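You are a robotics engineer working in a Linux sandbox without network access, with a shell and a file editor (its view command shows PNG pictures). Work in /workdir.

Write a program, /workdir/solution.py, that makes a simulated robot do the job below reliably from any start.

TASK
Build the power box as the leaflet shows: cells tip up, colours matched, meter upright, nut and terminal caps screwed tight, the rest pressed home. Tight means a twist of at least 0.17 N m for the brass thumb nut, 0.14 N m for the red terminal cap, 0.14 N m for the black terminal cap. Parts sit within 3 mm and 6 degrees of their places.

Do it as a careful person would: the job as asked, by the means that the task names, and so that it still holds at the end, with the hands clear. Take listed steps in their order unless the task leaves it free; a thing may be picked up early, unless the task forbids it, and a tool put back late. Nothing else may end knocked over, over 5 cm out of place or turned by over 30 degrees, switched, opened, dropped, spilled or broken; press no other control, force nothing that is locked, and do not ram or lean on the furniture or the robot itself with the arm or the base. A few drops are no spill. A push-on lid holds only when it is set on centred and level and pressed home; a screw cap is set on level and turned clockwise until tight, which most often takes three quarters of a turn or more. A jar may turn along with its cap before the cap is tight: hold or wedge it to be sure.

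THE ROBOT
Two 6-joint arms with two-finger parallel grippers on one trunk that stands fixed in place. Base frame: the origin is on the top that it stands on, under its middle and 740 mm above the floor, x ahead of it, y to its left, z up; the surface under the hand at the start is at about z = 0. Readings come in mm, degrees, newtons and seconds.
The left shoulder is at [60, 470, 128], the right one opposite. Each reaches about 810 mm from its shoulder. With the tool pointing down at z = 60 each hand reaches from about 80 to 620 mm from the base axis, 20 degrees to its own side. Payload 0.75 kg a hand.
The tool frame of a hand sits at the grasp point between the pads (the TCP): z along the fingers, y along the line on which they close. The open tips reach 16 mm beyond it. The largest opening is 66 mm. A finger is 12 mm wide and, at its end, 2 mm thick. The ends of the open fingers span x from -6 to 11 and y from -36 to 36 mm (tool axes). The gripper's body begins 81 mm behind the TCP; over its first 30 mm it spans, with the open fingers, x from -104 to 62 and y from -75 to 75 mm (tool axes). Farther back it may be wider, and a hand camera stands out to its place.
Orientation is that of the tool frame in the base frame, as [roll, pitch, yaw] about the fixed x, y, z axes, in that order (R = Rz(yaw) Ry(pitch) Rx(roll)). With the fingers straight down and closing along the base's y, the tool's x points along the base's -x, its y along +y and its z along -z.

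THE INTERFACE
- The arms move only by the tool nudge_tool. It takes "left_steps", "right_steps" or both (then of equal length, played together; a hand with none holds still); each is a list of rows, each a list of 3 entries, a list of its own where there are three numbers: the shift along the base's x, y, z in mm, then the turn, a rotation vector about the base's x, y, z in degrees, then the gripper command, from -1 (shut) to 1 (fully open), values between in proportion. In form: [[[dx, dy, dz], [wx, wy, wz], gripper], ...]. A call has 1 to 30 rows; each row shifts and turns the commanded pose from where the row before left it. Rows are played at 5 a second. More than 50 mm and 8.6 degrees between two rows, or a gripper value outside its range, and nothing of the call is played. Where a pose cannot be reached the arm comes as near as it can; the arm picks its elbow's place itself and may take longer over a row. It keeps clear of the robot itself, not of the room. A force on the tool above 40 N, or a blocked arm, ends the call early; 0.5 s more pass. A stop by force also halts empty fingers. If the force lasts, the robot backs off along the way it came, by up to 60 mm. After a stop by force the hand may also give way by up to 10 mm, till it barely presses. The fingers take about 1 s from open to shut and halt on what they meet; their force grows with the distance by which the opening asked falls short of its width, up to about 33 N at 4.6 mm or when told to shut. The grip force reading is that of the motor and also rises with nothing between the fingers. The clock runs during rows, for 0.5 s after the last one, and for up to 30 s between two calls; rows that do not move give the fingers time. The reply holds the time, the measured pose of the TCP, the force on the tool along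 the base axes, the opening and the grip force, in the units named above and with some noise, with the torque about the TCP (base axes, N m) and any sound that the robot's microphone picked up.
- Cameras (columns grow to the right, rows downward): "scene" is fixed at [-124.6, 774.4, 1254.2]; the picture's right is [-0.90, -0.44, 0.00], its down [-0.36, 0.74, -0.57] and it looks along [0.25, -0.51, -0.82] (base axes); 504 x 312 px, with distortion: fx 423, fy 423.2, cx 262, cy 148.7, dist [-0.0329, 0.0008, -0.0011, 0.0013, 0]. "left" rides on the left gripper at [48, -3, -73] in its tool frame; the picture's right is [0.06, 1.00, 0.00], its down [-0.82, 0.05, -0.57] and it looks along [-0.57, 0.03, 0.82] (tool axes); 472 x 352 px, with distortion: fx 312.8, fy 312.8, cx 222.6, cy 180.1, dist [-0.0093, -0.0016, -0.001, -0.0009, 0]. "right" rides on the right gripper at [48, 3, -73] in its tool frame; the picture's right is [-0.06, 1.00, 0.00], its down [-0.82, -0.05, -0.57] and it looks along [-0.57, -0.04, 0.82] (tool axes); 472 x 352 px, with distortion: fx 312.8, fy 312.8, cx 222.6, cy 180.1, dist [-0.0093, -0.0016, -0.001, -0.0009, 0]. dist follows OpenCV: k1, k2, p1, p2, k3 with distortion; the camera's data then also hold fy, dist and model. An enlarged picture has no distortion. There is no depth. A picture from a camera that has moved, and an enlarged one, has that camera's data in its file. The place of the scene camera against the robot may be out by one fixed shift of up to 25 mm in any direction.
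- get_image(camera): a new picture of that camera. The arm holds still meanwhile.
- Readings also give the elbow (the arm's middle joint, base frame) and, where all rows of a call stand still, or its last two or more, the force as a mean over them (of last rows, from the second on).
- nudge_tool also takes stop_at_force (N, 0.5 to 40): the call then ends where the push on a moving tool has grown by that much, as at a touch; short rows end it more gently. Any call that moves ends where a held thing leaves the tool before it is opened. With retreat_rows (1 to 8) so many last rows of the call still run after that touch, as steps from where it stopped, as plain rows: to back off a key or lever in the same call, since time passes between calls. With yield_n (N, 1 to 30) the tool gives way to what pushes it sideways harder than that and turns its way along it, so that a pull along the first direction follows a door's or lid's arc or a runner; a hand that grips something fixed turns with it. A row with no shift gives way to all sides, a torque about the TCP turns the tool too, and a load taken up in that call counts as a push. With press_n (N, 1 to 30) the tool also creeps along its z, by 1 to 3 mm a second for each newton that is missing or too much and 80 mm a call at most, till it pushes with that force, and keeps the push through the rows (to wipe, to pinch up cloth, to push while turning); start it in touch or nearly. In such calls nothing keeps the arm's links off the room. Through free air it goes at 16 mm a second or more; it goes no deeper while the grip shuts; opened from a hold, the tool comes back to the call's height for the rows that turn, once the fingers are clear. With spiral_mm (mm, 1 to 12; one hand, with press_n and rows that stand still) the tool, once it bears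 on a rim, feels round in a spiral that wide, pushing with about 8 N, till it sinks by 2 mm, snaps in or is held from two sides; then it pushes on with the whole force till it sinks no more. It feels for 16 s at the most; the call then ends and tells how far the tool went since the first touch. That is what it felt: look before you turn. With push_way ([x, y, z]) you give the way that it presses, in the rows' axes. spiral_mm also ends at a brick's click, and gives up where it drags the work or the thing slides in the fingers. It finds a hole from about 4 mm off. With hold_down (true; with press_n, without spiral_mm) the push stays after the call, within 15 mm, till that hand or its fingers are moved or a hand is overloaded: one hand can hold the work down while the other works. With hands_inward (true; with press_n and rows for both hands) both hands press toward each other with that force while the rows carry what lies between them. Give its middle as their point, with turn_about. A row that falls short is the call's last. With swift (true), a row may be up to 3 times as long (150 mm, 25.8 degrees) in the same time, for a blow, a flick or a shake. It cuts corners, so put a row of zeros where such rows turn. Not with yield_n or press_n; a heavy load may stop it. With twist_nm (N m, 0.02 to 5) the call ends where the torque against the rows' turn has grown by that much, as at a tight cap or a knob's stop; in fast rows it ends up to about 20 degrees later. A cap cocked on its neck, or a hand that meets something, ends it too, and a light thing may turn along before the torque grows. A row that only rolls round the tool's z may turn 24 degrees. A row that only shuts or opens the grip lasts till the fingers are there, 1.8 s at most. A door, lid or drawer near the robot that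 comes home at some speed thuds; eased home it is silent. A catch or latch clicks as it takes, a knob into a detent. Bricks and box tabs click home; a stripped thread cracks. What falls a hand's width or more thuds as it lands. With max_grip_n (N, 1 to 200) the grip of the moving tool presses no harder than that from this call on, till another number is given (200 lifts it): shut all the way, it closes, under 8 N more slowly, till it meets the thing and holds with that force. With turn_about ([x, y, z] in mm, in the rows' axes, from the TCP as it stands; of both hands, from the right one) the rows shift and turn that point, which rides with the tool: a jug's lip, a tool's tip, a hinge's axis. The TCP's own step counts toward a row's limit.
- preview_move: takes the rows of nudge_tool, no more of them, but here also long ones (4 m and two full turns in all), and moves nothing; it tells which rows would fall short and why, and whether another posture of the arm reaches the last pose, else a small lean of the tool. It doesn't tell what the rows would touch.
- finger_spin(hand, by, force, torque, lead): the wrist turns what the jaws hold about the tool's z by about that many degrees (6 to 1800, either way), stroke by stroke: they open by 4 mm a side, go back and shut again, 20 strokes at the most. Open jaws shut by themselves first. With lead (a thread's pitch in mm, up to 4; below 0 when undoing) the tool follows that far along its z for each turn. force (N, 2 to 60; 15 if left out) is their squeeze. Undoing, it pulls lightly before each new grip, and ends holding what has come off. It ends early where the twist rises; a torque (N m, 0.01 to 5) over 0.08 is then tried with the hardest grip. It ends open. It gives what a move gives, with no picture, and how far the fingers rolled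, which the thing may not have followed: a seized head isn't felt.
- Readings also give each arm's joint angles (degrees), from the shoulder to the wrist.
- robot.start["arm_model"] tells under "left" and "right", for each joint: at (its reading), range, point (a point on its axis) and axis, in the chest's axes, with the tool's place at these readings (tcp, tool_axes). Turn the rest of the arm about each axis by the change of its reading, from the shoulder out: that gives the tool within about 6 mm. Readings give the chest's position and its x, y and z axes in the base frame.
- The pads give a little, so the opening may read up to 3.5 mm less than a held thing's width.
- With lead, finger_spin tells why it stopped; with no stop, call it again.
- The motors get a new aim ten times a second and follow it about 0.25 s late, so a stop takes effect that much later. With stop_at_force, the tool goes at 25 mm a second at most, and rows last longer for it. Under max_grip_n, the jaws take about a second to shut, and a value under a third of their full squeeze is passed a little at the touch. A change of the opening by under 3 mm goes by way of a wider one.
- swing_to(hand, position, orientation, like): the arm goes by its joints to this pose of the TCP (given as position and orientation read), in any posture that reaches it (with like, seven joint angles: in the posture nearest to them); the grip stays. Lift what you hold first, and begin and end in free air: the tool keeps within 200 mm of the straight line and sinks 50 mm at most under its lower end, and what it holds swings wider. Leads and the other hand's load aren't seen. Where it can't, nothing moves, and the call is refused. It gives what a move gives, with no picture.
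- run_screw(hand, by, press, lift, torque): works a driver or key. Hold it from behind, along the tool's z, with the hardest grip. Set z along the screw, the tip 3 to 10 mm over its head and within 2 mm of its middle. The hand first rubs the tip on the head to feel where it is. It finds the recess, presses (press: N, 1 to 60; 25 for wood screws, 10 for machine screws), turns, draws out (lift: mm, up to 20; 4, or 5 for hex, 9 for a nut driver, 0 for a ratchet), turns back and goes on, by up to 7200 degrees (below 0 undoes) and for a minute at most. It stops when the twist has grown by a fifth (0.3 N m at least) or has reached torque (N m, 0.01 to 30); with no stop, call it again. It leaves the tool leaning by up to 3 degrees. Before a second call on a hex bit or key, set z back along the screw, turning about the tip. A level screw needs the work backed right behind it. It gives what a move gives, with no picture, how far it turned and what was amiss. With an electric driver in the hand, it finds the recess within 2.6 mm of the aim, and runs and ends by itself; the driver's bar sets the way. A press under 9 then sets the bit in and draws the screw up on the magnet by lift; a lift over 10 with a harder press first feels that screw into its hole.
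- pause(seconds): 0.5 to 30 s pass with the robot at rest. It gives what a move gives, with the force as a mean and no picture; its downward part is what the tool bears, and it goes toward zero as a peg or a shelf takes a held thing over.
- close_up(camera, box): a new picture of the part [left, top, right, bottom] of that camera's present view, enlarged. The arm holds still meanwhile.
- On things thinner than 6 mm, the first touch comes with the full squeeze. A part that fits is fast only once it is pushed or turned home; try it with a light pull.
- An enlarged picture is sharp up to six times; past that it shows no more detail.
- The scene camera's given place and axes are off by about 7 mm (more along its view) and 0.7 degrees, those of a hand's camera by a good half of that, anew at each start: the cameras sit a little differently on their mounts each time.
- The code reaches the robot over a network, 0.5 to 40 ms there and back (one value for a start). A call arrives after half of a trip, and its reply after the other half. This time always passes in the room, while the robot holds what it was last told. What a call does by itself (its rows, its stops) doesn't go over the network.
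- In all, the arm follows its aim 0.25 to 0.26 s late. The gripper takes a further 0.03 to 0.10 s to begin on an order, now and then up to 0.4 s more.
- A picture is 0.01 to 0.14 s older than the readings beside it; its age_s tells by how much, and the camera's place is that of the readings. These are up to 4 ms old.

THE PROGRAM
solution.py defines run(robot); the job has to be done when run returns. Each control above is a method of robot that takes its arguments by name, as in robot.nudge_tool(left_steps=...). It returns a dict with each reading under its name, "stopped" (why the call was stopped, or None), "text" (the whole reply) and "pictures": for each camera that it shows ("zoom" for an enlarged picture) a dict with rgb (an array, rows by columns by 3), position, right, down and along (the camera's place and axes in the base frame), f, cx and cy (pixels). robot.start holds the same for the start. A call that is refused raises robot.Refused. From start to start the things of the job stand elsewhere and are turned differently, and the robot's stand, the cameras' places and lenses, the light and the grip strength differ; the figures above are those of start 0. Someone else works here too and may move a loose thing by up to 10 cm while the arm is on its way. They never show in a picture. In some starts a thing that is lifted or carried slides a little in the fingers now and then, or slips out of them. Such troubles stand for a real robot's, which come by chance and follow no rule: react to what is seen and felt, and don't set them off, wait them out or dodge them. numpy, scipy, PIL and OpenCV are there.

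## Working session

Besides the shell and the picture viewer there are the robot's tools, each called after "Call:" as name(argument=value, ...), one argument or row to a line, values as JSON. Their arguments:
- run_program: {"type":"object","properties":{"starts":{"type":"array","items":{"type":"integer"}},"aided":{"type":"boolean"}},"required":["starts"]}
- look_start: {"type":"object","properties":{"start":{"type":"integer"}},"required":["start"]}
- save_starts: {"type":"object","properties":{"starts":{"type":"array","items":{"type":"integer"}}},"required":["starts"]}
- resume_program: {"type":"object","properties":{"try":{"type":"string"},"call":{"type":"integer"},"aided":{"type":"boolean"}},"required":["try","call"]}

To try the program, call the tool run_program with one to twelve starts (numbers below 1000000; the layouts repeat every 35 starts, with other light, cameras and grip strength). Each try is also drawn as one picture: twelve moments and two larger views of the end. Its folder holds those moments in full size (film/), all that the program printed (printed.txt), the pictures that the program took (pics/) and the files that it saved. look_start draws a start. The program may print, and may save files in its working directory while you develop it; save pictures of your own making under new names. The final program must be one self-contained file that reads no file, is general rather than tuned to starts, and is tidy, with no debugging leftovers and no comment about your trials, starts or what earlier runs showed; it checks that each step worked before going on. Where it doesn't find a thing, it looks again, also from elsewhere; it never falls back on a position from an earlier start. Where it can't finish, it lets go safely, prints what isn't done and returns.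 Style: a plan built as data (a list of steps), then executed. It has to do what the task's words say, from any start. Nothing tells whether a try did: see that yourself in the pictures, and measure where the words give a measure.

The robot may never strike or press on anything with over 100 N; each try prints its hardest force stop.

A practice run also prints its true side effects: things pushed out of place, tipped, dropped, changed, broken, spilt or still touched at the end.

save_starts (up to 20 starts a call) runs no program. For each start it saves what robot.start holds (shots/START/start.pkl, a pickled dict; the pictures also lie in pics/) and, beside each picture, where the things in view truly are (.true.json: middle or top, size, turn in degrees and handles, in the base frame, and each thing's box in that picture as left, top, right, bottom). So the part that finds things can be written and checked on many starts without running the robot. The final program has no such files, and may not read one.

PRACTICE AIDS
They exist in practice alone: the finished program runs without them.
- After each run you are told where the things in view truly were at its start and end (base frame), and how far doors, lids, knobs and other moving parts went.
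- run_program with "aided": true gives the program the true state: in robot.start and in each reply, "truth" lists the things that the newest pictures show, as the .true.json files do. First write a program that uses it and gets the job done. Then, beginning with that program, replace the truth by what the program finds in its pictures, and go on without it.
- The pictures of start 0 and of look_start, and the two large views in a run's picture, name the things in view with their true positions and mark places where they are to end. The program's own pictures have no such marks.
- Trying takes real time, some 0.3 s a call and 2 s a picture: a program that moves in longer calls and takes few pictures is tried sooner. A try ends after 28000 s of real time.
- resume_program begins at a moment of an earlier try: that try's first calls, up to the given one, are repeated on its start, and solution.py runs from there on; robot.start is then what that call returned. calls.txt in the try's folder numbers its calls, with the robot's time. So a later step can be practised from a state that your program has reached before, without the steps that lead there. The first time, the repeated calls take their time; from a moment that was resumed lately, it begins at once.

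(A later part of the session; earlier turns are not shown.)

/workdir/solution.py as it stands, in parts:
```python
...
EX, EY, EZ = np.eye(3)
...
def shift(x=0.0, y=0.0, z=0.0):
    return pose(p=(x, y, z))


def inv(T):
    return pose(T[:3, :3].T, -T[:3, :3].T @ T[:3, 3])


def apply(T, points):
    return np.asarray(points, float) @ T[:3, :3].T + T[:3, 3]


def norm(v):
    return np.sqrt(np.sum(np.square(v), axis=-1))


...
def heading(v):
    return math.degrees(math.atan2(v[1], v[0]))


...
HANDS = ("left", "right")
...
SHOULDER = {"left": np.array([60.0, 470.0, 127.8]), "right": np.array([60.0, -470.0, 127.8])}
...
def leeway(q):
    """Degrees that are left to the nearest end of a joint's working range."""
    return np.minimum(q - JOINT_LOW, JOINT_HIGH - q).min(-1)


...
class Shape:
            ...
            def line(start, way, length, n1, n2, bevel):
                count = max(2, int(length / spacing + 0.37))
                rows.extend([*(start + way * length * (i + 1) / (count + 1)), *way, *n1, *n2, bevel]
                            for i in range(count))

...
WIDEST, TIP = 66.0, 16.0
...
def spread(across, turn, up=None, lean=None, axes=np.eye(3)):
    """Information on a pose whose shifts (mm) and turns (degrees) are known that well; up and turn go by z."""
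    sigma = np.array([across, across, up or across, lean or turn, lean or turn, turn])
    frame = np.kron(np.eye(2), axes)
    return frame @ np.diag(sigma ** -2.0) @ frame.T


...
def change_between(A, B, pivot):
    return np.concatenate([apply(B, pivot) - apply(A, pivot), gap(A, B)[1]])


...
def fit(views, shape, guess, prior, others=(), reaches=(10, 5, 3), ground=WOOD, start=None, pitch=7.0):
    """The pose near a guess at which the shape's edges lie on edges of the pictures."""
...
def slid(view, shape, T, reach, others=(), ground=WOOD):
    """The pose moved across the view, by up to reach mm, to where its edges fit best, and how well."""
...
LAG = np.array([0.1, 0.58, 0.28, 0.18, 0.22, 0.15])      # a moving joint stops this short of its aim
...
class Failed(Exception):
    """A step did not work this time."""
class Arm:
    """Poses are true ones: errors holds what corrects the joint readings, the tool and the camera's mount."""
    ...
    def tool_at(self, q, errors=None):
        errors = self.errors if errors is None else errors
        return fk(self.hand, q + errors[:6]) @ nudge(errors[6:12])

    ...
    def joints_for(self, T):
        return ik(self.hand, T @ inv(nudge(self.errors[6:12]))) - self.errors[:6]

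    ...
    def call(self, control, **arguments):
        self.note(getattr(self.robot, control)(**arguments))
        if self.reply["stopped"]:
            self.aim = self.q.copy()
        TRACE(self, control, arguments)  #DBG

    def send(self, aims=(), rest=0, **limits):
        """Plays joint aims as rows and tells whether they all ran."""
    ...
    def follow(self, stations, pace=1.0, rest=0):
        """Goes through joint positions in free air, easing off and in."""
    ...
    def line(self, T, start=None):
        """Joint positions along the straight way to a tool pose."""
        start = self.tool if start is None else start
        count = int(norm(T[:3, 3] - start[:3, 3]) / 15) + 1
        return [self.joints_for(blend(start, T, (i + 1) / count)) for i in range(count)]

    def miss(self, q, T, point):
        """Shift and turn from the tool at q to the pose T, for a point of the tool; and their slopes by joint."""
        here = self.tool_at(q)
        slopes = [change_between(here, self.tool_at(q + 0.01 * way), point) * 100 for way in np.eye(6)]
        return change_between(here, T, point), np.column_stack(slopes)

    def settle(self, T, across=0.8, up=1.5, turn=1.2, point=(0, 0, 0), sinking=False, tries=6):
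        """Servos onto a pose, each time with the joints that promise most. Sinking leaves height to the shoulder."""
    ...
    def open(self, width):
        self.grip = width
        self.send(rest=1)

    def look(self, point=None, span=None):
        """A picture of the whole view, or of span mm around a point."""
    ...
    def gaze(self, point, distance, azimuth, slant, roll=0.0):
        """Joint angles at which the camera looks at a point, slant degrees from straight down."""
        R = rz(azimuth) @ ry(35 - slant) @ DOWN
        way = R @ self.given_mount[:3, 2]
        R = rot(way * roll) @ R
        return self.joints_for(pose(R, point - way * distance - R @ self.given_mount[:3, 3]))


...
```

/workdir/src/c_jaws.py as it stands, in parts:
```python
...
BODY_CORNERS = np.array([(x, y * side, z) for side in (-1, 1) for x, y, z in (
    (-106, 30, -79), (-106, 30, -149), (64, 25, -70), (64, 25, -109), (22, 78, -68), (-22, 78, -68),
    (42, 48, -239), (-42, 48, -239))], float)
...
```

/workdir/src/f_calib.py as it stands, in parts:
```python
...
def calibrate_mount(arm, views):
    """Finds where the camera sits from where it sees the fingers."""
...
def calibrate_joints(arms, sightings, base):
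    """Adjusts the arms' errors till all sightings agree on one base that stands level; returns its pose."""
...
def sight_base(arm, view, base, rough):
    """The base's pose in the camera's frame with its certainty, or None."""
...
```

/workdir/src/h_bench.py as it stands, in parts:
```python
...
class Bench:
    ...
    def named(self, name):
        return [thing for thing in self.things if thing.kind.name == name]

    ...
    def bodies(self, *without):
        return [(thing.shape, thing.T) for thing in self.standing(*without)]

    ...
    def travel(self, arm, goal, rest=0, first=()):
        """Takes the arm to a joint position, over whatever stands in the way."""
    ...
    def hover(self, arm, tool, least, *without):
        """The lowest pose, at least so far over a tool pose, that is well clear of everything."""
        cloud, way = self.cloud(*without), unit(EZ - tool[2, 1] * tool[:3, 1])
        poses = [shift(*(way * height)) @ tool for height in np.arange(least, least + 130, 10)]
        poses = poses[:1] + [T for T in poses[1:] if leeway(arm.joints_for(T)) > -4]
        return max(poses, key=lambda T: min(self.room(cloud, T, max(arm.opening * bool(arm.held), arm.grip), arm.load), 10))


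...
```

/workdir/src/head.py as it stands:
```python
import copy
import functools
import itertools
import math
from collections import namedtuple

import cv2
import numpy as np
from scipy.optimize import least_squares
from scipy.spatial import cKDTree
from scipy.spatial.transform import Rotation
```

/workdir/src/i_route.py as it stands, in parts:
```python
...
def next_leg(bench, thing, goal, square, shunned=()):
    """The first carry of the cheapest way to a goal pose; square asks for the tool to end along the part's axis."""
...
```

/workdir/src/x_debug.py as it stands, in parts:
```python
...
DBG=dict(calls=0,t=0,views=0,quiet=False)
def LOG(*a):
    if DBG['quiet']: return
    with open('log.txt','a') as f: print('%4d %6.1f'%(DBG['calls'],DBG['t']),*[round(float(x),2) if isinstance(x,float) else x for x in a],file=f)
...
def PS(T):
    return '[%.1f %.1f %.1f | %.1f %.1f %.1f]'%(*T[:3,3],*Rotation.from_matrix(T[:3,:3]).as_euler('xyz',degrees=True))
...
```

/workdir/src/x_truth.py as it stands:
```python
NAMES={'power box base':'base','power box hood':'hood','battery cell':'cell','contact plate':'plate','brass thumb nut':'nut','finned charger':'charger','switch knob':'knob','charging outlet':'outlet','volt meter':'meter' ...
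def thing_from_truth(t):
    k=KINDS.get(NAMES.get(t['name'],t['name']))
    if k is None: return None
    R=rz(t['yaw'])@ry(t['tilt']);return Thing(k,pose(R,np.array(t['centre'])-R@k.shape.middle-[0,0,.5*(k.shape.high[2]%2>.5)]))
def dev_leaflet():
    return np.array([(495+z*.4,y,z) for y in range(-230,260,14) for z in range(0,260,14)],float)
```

```bash
cd /workdir && cat > src/k_skills.py <<'E'
# ---------------------------------------------------------------- skills

class Builder:
    def __init__(self, robot):
        self.robot = robot
        self.arms = [Arm(robot, hand) for hand in HANDS]
        self.bench = Bench(self.arms)

    def locate(self, arm, thing, reach):
        view = arm.look(thing.middle, 2 * thing.shape.radius + 2 * reach)
        others = self.bench.bodies(thing)
        start = slid(view, thing.shape, thing.T, reach, others)[0]
        found = fit([view], thing.shape, thing.T, spread((15, 15, 2), (0.6, 0.6, 10)), others, start=start, reaches=(12, 7, 4))
        LOG("  locate", thing.kind.name, "view", view.number, found.score, PS(found.T), "was", PS(thing.T))  #DBG
        if found.score < 0.2:
            raise Failed(f"the {thing.kind.name} is not where it was")
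        thing.T = found.T

    def pick(self, thing, leg):
        arm, bench = leg.arm, self.bench
        arm.grip = min(leg.width + 12, WIDEST)
        bench.travel(arm, arm.joints_for(bench.hover(arm, thing.T @ leg.pick, 40)), rest=1)
        self.locate(arm, thing, 14)
        goal = thing.T @ leg.pick
        arm.follow(arm.line(shift(z=arm.tool[2, 3] - goal[2, 3] - 8) @ goal))
        arm.follow(arm.line(shift(z=1) @ goal), pace=0.3)
        arm.settle(goal, 0.9, 1.5, 1.2, (0, 0, 10))
        self.locate(arm, thing, 2)
        arm.open(0)
        LOG("  gripped", arm.opening, "of", leg.width)  #DBG
        if not -4.5 < arm.opening - leg.width < 2:
            arm.open(leg.width + 12)
            raise Failed(f"missed the {thing.kind.name}")
        arm.held, arm.hold = thing, inv(arm.tool) @ thing.T

    def gauge(self, arm):
        thing = arm.held
        view = arm.look(apply(arm.tool @ arm.hold, thing.shape.middle), 2 * thing.shape.radius + 6)
        guess = arm.tool @ arm.hold
        found = fit([view], thing.shape, guess, spread((2, 1, 2), (1, 3, 2), arm.tool), self.bench.bodies(), reaches=(14, 8, 4))
        hold = inv(arm.tool) @ found.T
        LOG("  gauge view", view.number, found.score, found.count, change_between(arm.hold, hold, np.zeros(3)), PS(hold))  #DBG
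        DBG.setdefault("fits", []).append((view.number, thing.kind.name, found.T))  #DBG
        arm.hold = hold

    def sight(self, arm, carrier, point):
        view = arm.look()
        others = self.bench.bodies(carrier) + ([(arm.held.shape, arm.tool @ arm.hold)] if arm.held else [])
        found = fit([view], carrier.shape, carrier.T, spread((3, 3, 1), (0.3, 0.3, 1.5)), others, reaches=(10, 5, 3))
        LOG("  sight view", view.number, found.score, found.count, change_between(carrier.T, found.T, point), PS(found.T))  #DBG
        DBG.setdefault("fits", []).append((view.number, carrier.kind.name, found.T))  #DBG
        if found.score > 0.3:
            carrier.T = found.T

    def put(self, thing, leg):
        arm, bench = leg.arm, self.bench
        bench.travel(arm, arm.joints_for(bench.hover(arm, leg.target @ inv(arm.hold), 25)), 1, arm.line(shift(z=25) @ arm.tool))
        self.gauge(arm)
        goal, point = leg.target @ inv(arm.hold), apply(arm.hold, thing.shape.middle)
        arm.follow(arm.line(shift(z=5) @ goal), pace=0.3)
        arm.settle(goal, 5, 2, 0.6, point, sinking=True)
        self.sink(arm, arm.tool[2, 3] - goal[2, 3] + 2)
        thing.T = arm.tool @ arm.hold
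        LOG("  put", PS(thing.T), PS(leg.target))  #DBG
        arm.open(min(leg.width + 12, WIDEST))
        arm.held = None
        arm.follow(arm.line(shift(z=40) @ arm.tool), pace=0.4)

    def sink(self, arm, distance):
        rate = arm.miss(arm.q, arm.tool, np.zeros(3))[1][2, 1]
        way = np.eye(6)[1] * (LAG[1] * np.sign(distance) - distance / rate)
        count = int(abs(distance) / 5) + 2
        return arm.send([arm.q + way * (i + 1) / count for i in range(count)])

    def seat(self, thing, step, leg):
        arm, bench = leg.arm, self.bench
        carrier, place = bench.named(step.onto)[0], np.array(step.place)

        def tool(height):
            return carrier.T @ shift(*(place + EZ * height)) @ inv(arm.hold)

        def where():
            return inv(carrier.T @ shift(*place)) @ arm.tool @ arm.hold

        bench.travel(arm, arm.joints_for(bench.hover(arm, tool(step.depth), 25)), 1, arm.line(shift(z=25) @ arm.tool))
        self.gauge(arm)
        self.sight(arm, carrier, place)
        arm.follow(arm.line(tool(where()[2, 3] - 4)))
        arm.follow(arm.line(tool(step.depth + 4)), pace=0.3)
        for attempt in range(4):
            self.gauge(arm)
            self.sight(arm, carrier, place)
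            arm.settle(tool(step.depth), 0.45, 1, 1.2, arm.hold[:3, 3], sinking=True, tries=8)
            LOG("  over", PS(where()))
            self.sink(arm, where()[2, 3] - step.depth + 6)
            LOG("  SUNK", attempt, step.depth - where()[2, 3], PS(where()))
            if step.depth - where()[2, 3] > 2.5 or step.twist:
                break
            if attempt == 3:
                arm.send(rest=10, press_n=10, spiral_mm=4, push_way=[0, 0, -1])
                LOG("  spiralled", PS(where()))
                arm.aim = arm.q.copy()
                break
            self.sink(arm, -4)
        TRUTH(arm, thing, carrier, place)
        if step.twist:
            self.sink(arm, 6)
            LOG("  SUNK more", PS(where()))
            for _ in range(3):
                arm.call("finger_spin", hand=arm.hand, by=900, force=25, torque=step.twist * 1.5, lead=1.0)
                LOG("  spun", PS(where()))
                TRUTH(arm, thing, carrier, place)
                if arm.reply["stopped"]:
                    break
            arm.aim = arm.q.copy()
        else:
            for extra in (0, 5, 10, 15, 20, 25):
                aims = [q + LAG * [0, 1, 0, 0, 0, 0] for q in (arm.joints_for(tool(h)) for h in (np.linspace(where()[2, 3], 0, 4)[1:] if not extra else [-extra]))]
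                if not arm.send(aims):
                    break
                LOG("  pushed", extra, PS(where()))
                if arm.force[2] > 27:
                    break
            arm.send([arm.q])
        arm.open(leg.width + 4)
        arm.held = None
        thing.own, thing.carrier = shift(*place), carrier
        arm.follow(arm.line(shift(z=45) @ arm.tool), pace=0.3)
        self.sight(arm, carrier, place)
        TRUTH(arm, thing, carrier, place)

    def fetch(self, step):
        bench = self.bench
        goal = bench.named(step.onto)[0].T @ shift(*step.place)
        thing = min((t for t in bench.named(step.part) if t.carrier is None), key=lambda t: norm(t.middle - goal[:3, 3]))
        for _ in range(4):
            leg = next_leg(bench, thing, goal, bool(step.twist))
            self.pick(thing, leg)
            leg.arm.hold = leg.arm.hold @ leg.pick @ inv(leg.release)
            if leg.last:
                return self.seat(thing, step, leg)
            self.put(thing, leg)


E
cat >> src/x_truth.py <<'E'
class Spy:
    """keeps the newest truth"""
    def __init__(s,robot): s.robot=robot;s.start=robot.start;s.Refused=robot.Refused;DBG['truth']=robot.start.get('truth',[]);DBG['all']={}
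    def __getattr__(s,n):
        def f(**k):
            r=getattr(s.robot,n)(**k)
            if r.get('truth'):
                DBG['truth']=r['truth']
                for t in r['truth']: DBG['all'][t['name'],tuple(t['centre'])]=t
            return r
        return f
def TRUTH(arm,thing,carrier,place):
    arm.look();T=[(thing_from_truth(t),t) for t in DBG['truth']]
    c=[x for x in T if x[0] and x[0].kind is carrier.kind];m=[x for x in T if x[0] and x[0].kind is thing.kind]
    if c and m:
        d=[(apply(inv(c[0][0].T),x[0].middle)-place-thing.shape.middle,x[1]) for x in m];d=min(d,key=lambda x:norm(x[0]))
        LOG('  TRUTH',thing.kind.name,d[0],'yaw',d[1]['yaw'],'tilt',d[1]['tilt'],d[1]['foot_top_z'],'carrier',c[0][1]['centre'],c[0][1]['yaw'],{k:v for k,v in d[1].items() if k not in('name','centre','size','yaw','tilt','foot_top_z','box','handles')})
    else: LOG('  TRUTH none')
def dev_start(robot):
    robot=Spy(robot);B=Builder(robot);A=B.arms
    base=thing_from_truth([t for t in robot.start['truth'] if t['name']=='power box base'][0]).T
    c=base[:3,3]+[0,0,20];V=[];F={a:[] for a in A}
    for a in A: a.follow([PARKED]);a.parked=True;F[a].append(a.look())
    for a in A[::-1]:
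        C=[];az0=heading(c-SHOULDER[a.hand])
        for d,az,sl,ro in itertools.product((330,420,520),range(-75,76,25),(10,25,40,55),range(-90,91,45)):
            q=a.gaze(c,d,az0+az,sl,ro)
            if leeway(q)<3 or q[1]<-15 or abs(q[5])>110: continue
            T=a.tool_at(q);P=apply(T,np.r_[BODY_CORNERS,[[0,0,16]]])
            if T[2,2]>-.5 or (P[:,2]<np.where(P[:,0]>430,290,190)).any() or np.hypot(P[:,0],P[:,1]).min()<130: continue
            C.append(q)
        C=np.array(C);W=np.array([2,2,1,1,1,.6]);S=[a.q]
        for i in range(5): S.append(C[np.argmax(np.min([norm((C-q)*W) for q in S],0))])
        for k,q in enumerate(sorted(S[1:],key=lambda q:q[5])):
            a.grip=30 if k==1 else 66
            a.follow([q],rest=1);F[a].append(a.look())
            if k==1: a.open(66)
            V.append((a,a.look(c+[0,0,10],240)))
        a.follow([a.gaze(np.array([220,250.*a.side,0]),480,-50*a.side,25)]);a.look()
        if a.side<0: a.follow([PARKED])
        else: a.parked=False
        calibrate_mount(a,F[a])
    for rough in(True,False):
        base=calibrate_joints(A,[x for x in (sight_base(a,v,base,rough) for a,v in V) if x],base)
    LOG('calib',DBG['calib'],A[0].errors,A[1].errors)
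    for t in robot.start['truth']: DBG['all'][t['name'],tuple(t['centre'])]=t
    T=[x for x in map(thing_from_truth,DBG['all'].values()) if x]
    B.bench.things=[t for i,t in enumerate(T) if not any(u.kind is t.kind and norm(u.middle-t.middle)<8 for u in T[:i])]
    fix=shift(*(base[:3,3]-B.bench.named('base')[0].T[:3,3]))
    for t in B.bench.things: t.T=fix@t.T
    B.bench.named('base')[0].T=base;B.bench.clutter=dev_leaflet()
    LOG([t.kind.name for t in B.bench.things],{(t['name'],tuple(t['size'])) for t in DBG['all'].values()})
    return B
E
cat > /tmp/e.py <<'E'
def run(robot):
    B=dev_start(robot)
    for i in (0,1,9,11):
        LOG('=====',PLAN[i]);DBG['tag']=PLAN[i].part
        try: B.fetch(PLAN[i])
        except Failed as e:
            LOG('FAILED',e)
            if any(a.held for a in B.arms): break
    pickle.dump(DBG.get('fits'),open('fits.pkl','wb'))
E
cat > build.sh <<'E'
#!/bin/bash
# dev build: build.sh tail.py
cd /workdir; cat src/head.py src/x_debug.py src/[a-m]_*.py src/x_truth.py $1 > solution.py; python3 -m py_compile solution.py
E
chmod +x build.sh; ./build.sh /tmp/e.py
```

```text
(no output)
```

Call:
run_program(
  starts=[1,9],
  aided=true,
)

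```text
start 1: the program crashed; ended at 23 s after 21 calls; force stops 0; side effects: none; picture: runs/012_start1/film.png
truly, at the start (base frame, mm): power box base middle [352.0, 8.0, 53.0], turned -94.0 degrees; battery cell middle [474.0, 313.0, 33.0], turned -118.0 degrees; battery cell middle [137.0, 320.0, 33.0], turned 171.0 degrees; battery cell middle [591.0, 337.0, 33.0], turned -126.0 degrees; battery cell middle [247.0, 49.0, 33.0], turned -28.0 degrees; battery cell middle [451.0, -1.0, 33.0], turned -97.0 degrees; battery cell middle [153.0, 104.0, 33.0], turned -67.0 degrees; contact plate middle [212.0, -157.0, 14.0], turned -85.0 degrees; brass thumb nut middle [241.0, -70.0, 8.0], turned 137.0 degrees; red fuse middle [342.0, 391.0, 5.0], turned -109.0 degrees; blue fuse middle [199.0, 195.0, 17.0], turned -51.0 degrees; relay middle [456.0, -116.0, 18.0], turned -165.0 degrees; relay middle [198.0, 93.0, 18.0], turned -33.0 degrees; finned charger middle [159.0, -28.0, 8.0], turned -32.0 degrees; power box hood middle [511.0, -340.0, 68.0], turned -96.0 degrees; volt meter middle [100.0, -266.0, 13.0], turned 14.0 degrees
truly, at the end (base frame, mm): power box base middle [352.0, 8.0, 53.0], turned -94.0 degrees; battery cell middle [474.0, 313.0, 33.0], turned -118.0 degrees; battery cell middle [137.0, 320.0, 33.0], turned 171.0 degrees; battery cell middle [591.0, 337.0, 33.0], turned -126.0 degrees; battery cell middle [247.0, 49.0, 33.0], turned -28.0 degrees; battery cell middle [451.0, -1.0, 33.0], turned -97.0 degrees; battery cell middle [153.0, 104.0, 33.0], turned -67.0 degrees; contact plate middle [212.0, -157.0, 14.0], turned -85.0 degrees; brass thumb nut middle [241.0, -70.0, 8.0], turned 137.0 degrees; red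 fuse middle [342.0, 391.0, 5.0], turned -109.0 degrees; blue fuse middle [199.0, 195.0, 17.0], turned -51.0 degrees; relay middle [456.0, -116.0, 18.0], turned -165.0 degrees; relay middle [198.0, 93.0, 18.0], turned -33.0 degrees; finned charger middle [159.0, -28.0, 8.0], turned -32.0 degrees; power box hood middle [511.0, -340.0, 68.0], turned -96.0 degrees; volt meter middle [100.0, -266.0, 13.0], turned 14.0 degrees
Traceback (most recent call last):
  File "solution.py", line 1378, in run
    B=dev_start(robot)
  File "solution.py", line 1362, in dev_start
    a.follow([a.gaze(np.array([220,250.*a.side,0]),480,-50*a.side,25)]);a.look()
    ~~~~~~~~^^^^^^^^^^^^^^^^^^^^^^^^^^^^^^^^^^^^^^^^^^^^^^^^^^^^^^^^^^^
  File "solution.py", line 718, in follow
    raise Failed(f"the {self.hand} arm was stopped: {self.reply['stopped']}")
<run_path>.Failed: the right arm was stopped: stopped in row 9 (right hand): the arm was blocked (upper arm on something outside); the commanded pose is now the measured one

start 9: the program crashed; ended at 25 s after 21 calls; force stops 0; side effects: none; picture: runs/012_start9/film.png
truly, at the start (base frame, mm): power box base middle [345.0, 40.0, 53.0], turned -90.0 degrees; battery cell middle [495.0, 324.0, 33.0], turned -92.0 degrees; battery cell middle [253.0, 19.0, 33.0], turned -49.0 degrees; battery cell middle [155.0, 365.0, 33.0], turned -123.0 degrees; battery cell middle [246.0, 143.0, 33.0], turned -39.0 degrees; battery cell middle [197.0, -50.0, 33.0], turned -151.0 degrees; contact plate middle [282.0, -147.0, 14.0], turned -101.0 degrees; brass thumb nut middle [296.0, -265.0, 8.0], turned 13.0 degrees; red fuse middle [275.0, 412.0, 17.0], turned -179.0 degrees; blue fuse middle [484.0, 227.0, 17.0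], turned -47.0 degrees; yellow fuse middle [209.0, 415.0, 17.0], turned 154.0 degrees; relay middle [442.0, 155.0, 18.0], turned -178.0 degrees; relay middle [355.0, 246.0, 23.0], turned 75.0 degrees; finned charger middle [471.0, 83.0, 8.0], turned 140.0 degrees; power box hood middle [405.0, -190.0, 68.0], turned -99.0 degrees; volt meter middle [340.0, -355.0, 13.0], turned -148.0 degrees
truly, at the end (base frame, mm): power box base middle [345.0, 40.0, 53.0], turned -90.0 degrees; battery cell middle [495.0, 324.0, 33.0], turned -92.0 degrees; battery cell middle [177.0, 46.0, 33.0], turned -39.0 degrees; battery cell middle [253.0, 19.0, 33.0], turned -49.0 degrees; battery cell middle [155.0, 365.0, 33.0], turned -123.0 degrees; battery cell middle [246.0, 143.0, 33.0], turned -39.0 degrees; battery cell middle [197.0, -50.0, 33.0], turned -151.0 degrees; contact plate middle [282.0, -147.0, 14.0], turned -101.0 degrees; brass thumb nut middle [296.0, -265.0, 8.0], turned 13.0 degrees; red fuse middle [275.0, 412.0, 17.0], turned -179.0 degrees; blue fuse middle [484.0, 227.0, 17.0], turned -47.0 degrees; yellow fuse middle [209.0, 415.0, 17.0], turned 154.0 degrees; relay middle [442.0, 155.0, 18.0], turned -178.0 degrees; relay middle [355.0, 246.0, 23.0], turned 75.0 degrees; finned charger middle [471.0, 83.0, 8.0], turned 140.0 degrees; power box hood middle [405.0, -190.0, 68.0], turned -99.0 degrees
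Traceback (most recent call last):
  File "solution.py", line 1378, in run
    B=dev_start(robot)
  File "solution.py", line 1362, in dev_start
    a.follow([a.gaze(np.array([220,250.*a.side,0]),480,-50*a.side,25)]);a.look()
    ~~~~~~~~^^^^^^^^^^^^^^^^^^^^^^^^^^^^^^^^^^^^^^^^^^^^^^^^^^^^^^^^^^^
  File "solution.py", line 718, in follow
    raise Failed(f"the {self.hand} arm was stopped: {self.reply['stopped']}")
<run_path>.Failed: the right arm was stopped: stopped in row 11 (right hand): the arm was blocked (upper arm on something outside); the commanded pose is now the measured one
```

```bash
cd /workdir && ls -la && ls src runs && wc -l src/* && cat build.sh
```

```text
total 1616
drwxr-xr-x  8 agent agent    4096 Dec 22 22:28 .
drwxr-xr-x 22 root  root     4096 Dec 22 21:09 ..
drwxr-xr-x  2 agent agent    4096 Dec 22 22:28 __pycache__
-rw-r--r--  1 agent agent    2282 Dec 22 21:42 base.pkl
-rwxr-xr-x  1 agent agent     168 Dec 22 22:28 build.sh
-rw-r--r--  1 agent agent    6314 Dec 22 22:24 cal11.pkl
-rw-r--r--  1 agent agent     934 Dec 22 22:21 cal11.py
-rw-r--r--  1 agent agent    6716 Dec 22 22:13 calib.py
-rw-r--r--  1 agent agent    4348 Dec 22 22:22 dev.py
-rw-r--r--  1 agent agent    1641 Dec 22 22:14 fake.py
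-rw-r--r--  1 agent agent 1482294 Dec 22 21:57 kin.pkl
-rw-r--r--  1 agent agent     717 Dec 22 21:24 mont.py
drwxr-xr-x  2 agent agent    4096 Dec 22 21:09 pics
-rw-r--r--  1 agent agent    1285 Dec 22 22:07 plot.py
-rwxr-xr-x  1 agent agent     116 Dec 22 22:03 py
-rw-r--r--  1 agent agent    1069 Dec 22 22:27 routes.py
drwxr-xr-x 32 agent agent    4096 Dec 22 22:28 runs
drwxr-xr-x 42 agent agent    4096 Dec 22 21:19 shots
-rw-r--r--  1 agent agent   69618 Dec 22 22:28 solution.py
drwxr-xr-x  2 agent agent    4096 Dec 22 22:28 src
drwxr-xr-x  3 agent agent    4096 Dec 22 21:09 start0
-rw-r--r--  1 agent agent     453 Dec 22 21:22 stats.py
-rw-r--r--  1 agent agent     592 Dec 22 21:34 stitch.py
runs:
002_start1
004_start1
005_start1
006_start1
006_start17
006_start2
007_start1
008_start1
009_start0
009_start10
009_start15
009_start17
009_start29
009_start8
010_start1
010_start8
011_start0
011_start1
011_start10
011_start14
011_start2
011_start20
011_start27
011_start29
011_start3
011_start30
011_start4
011_start7
012_start1
012_start9

src:
a_geom.py
b_shape.py
c_jaws.py
c_parts.py
d_vision.py
e_arm.py
f_calib.py
g_kinds.py
h_bench.py
head.py
i_route.py
k_skills.py
kin0.py
m_plan.py
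old_geom.py
x_debug.py
x_simple.py
x_truth.py
  137 src/a_geom.py
  130 src/b_shape.py
   56 src/c_jaws.py
   45 src/c_parts.py
  221 src/d_vision.py
  176 src/e_arm.py
   58 src/f_calib.py
   88 src/g_kinds.py
  106 src/h_bench.py
   12 src/head.py
  105 src/i_route.py
  144 src/k_skills.py
   37 src/kin0.py
   20 src/m_plan.py
  128 src/old_geom.py
   18 src/x_debug.py
   54 src/x_simple.py
   60 src/x_truth.py
 1595 total
#!/bin/bash
# dev build: build.sh tail.py
cd /workdir; cat src/head.py src/x_debug.py src/[a-m]_*.py src/x_truth.py $1 > solution.py; python3 -m py_compile solution.py
```

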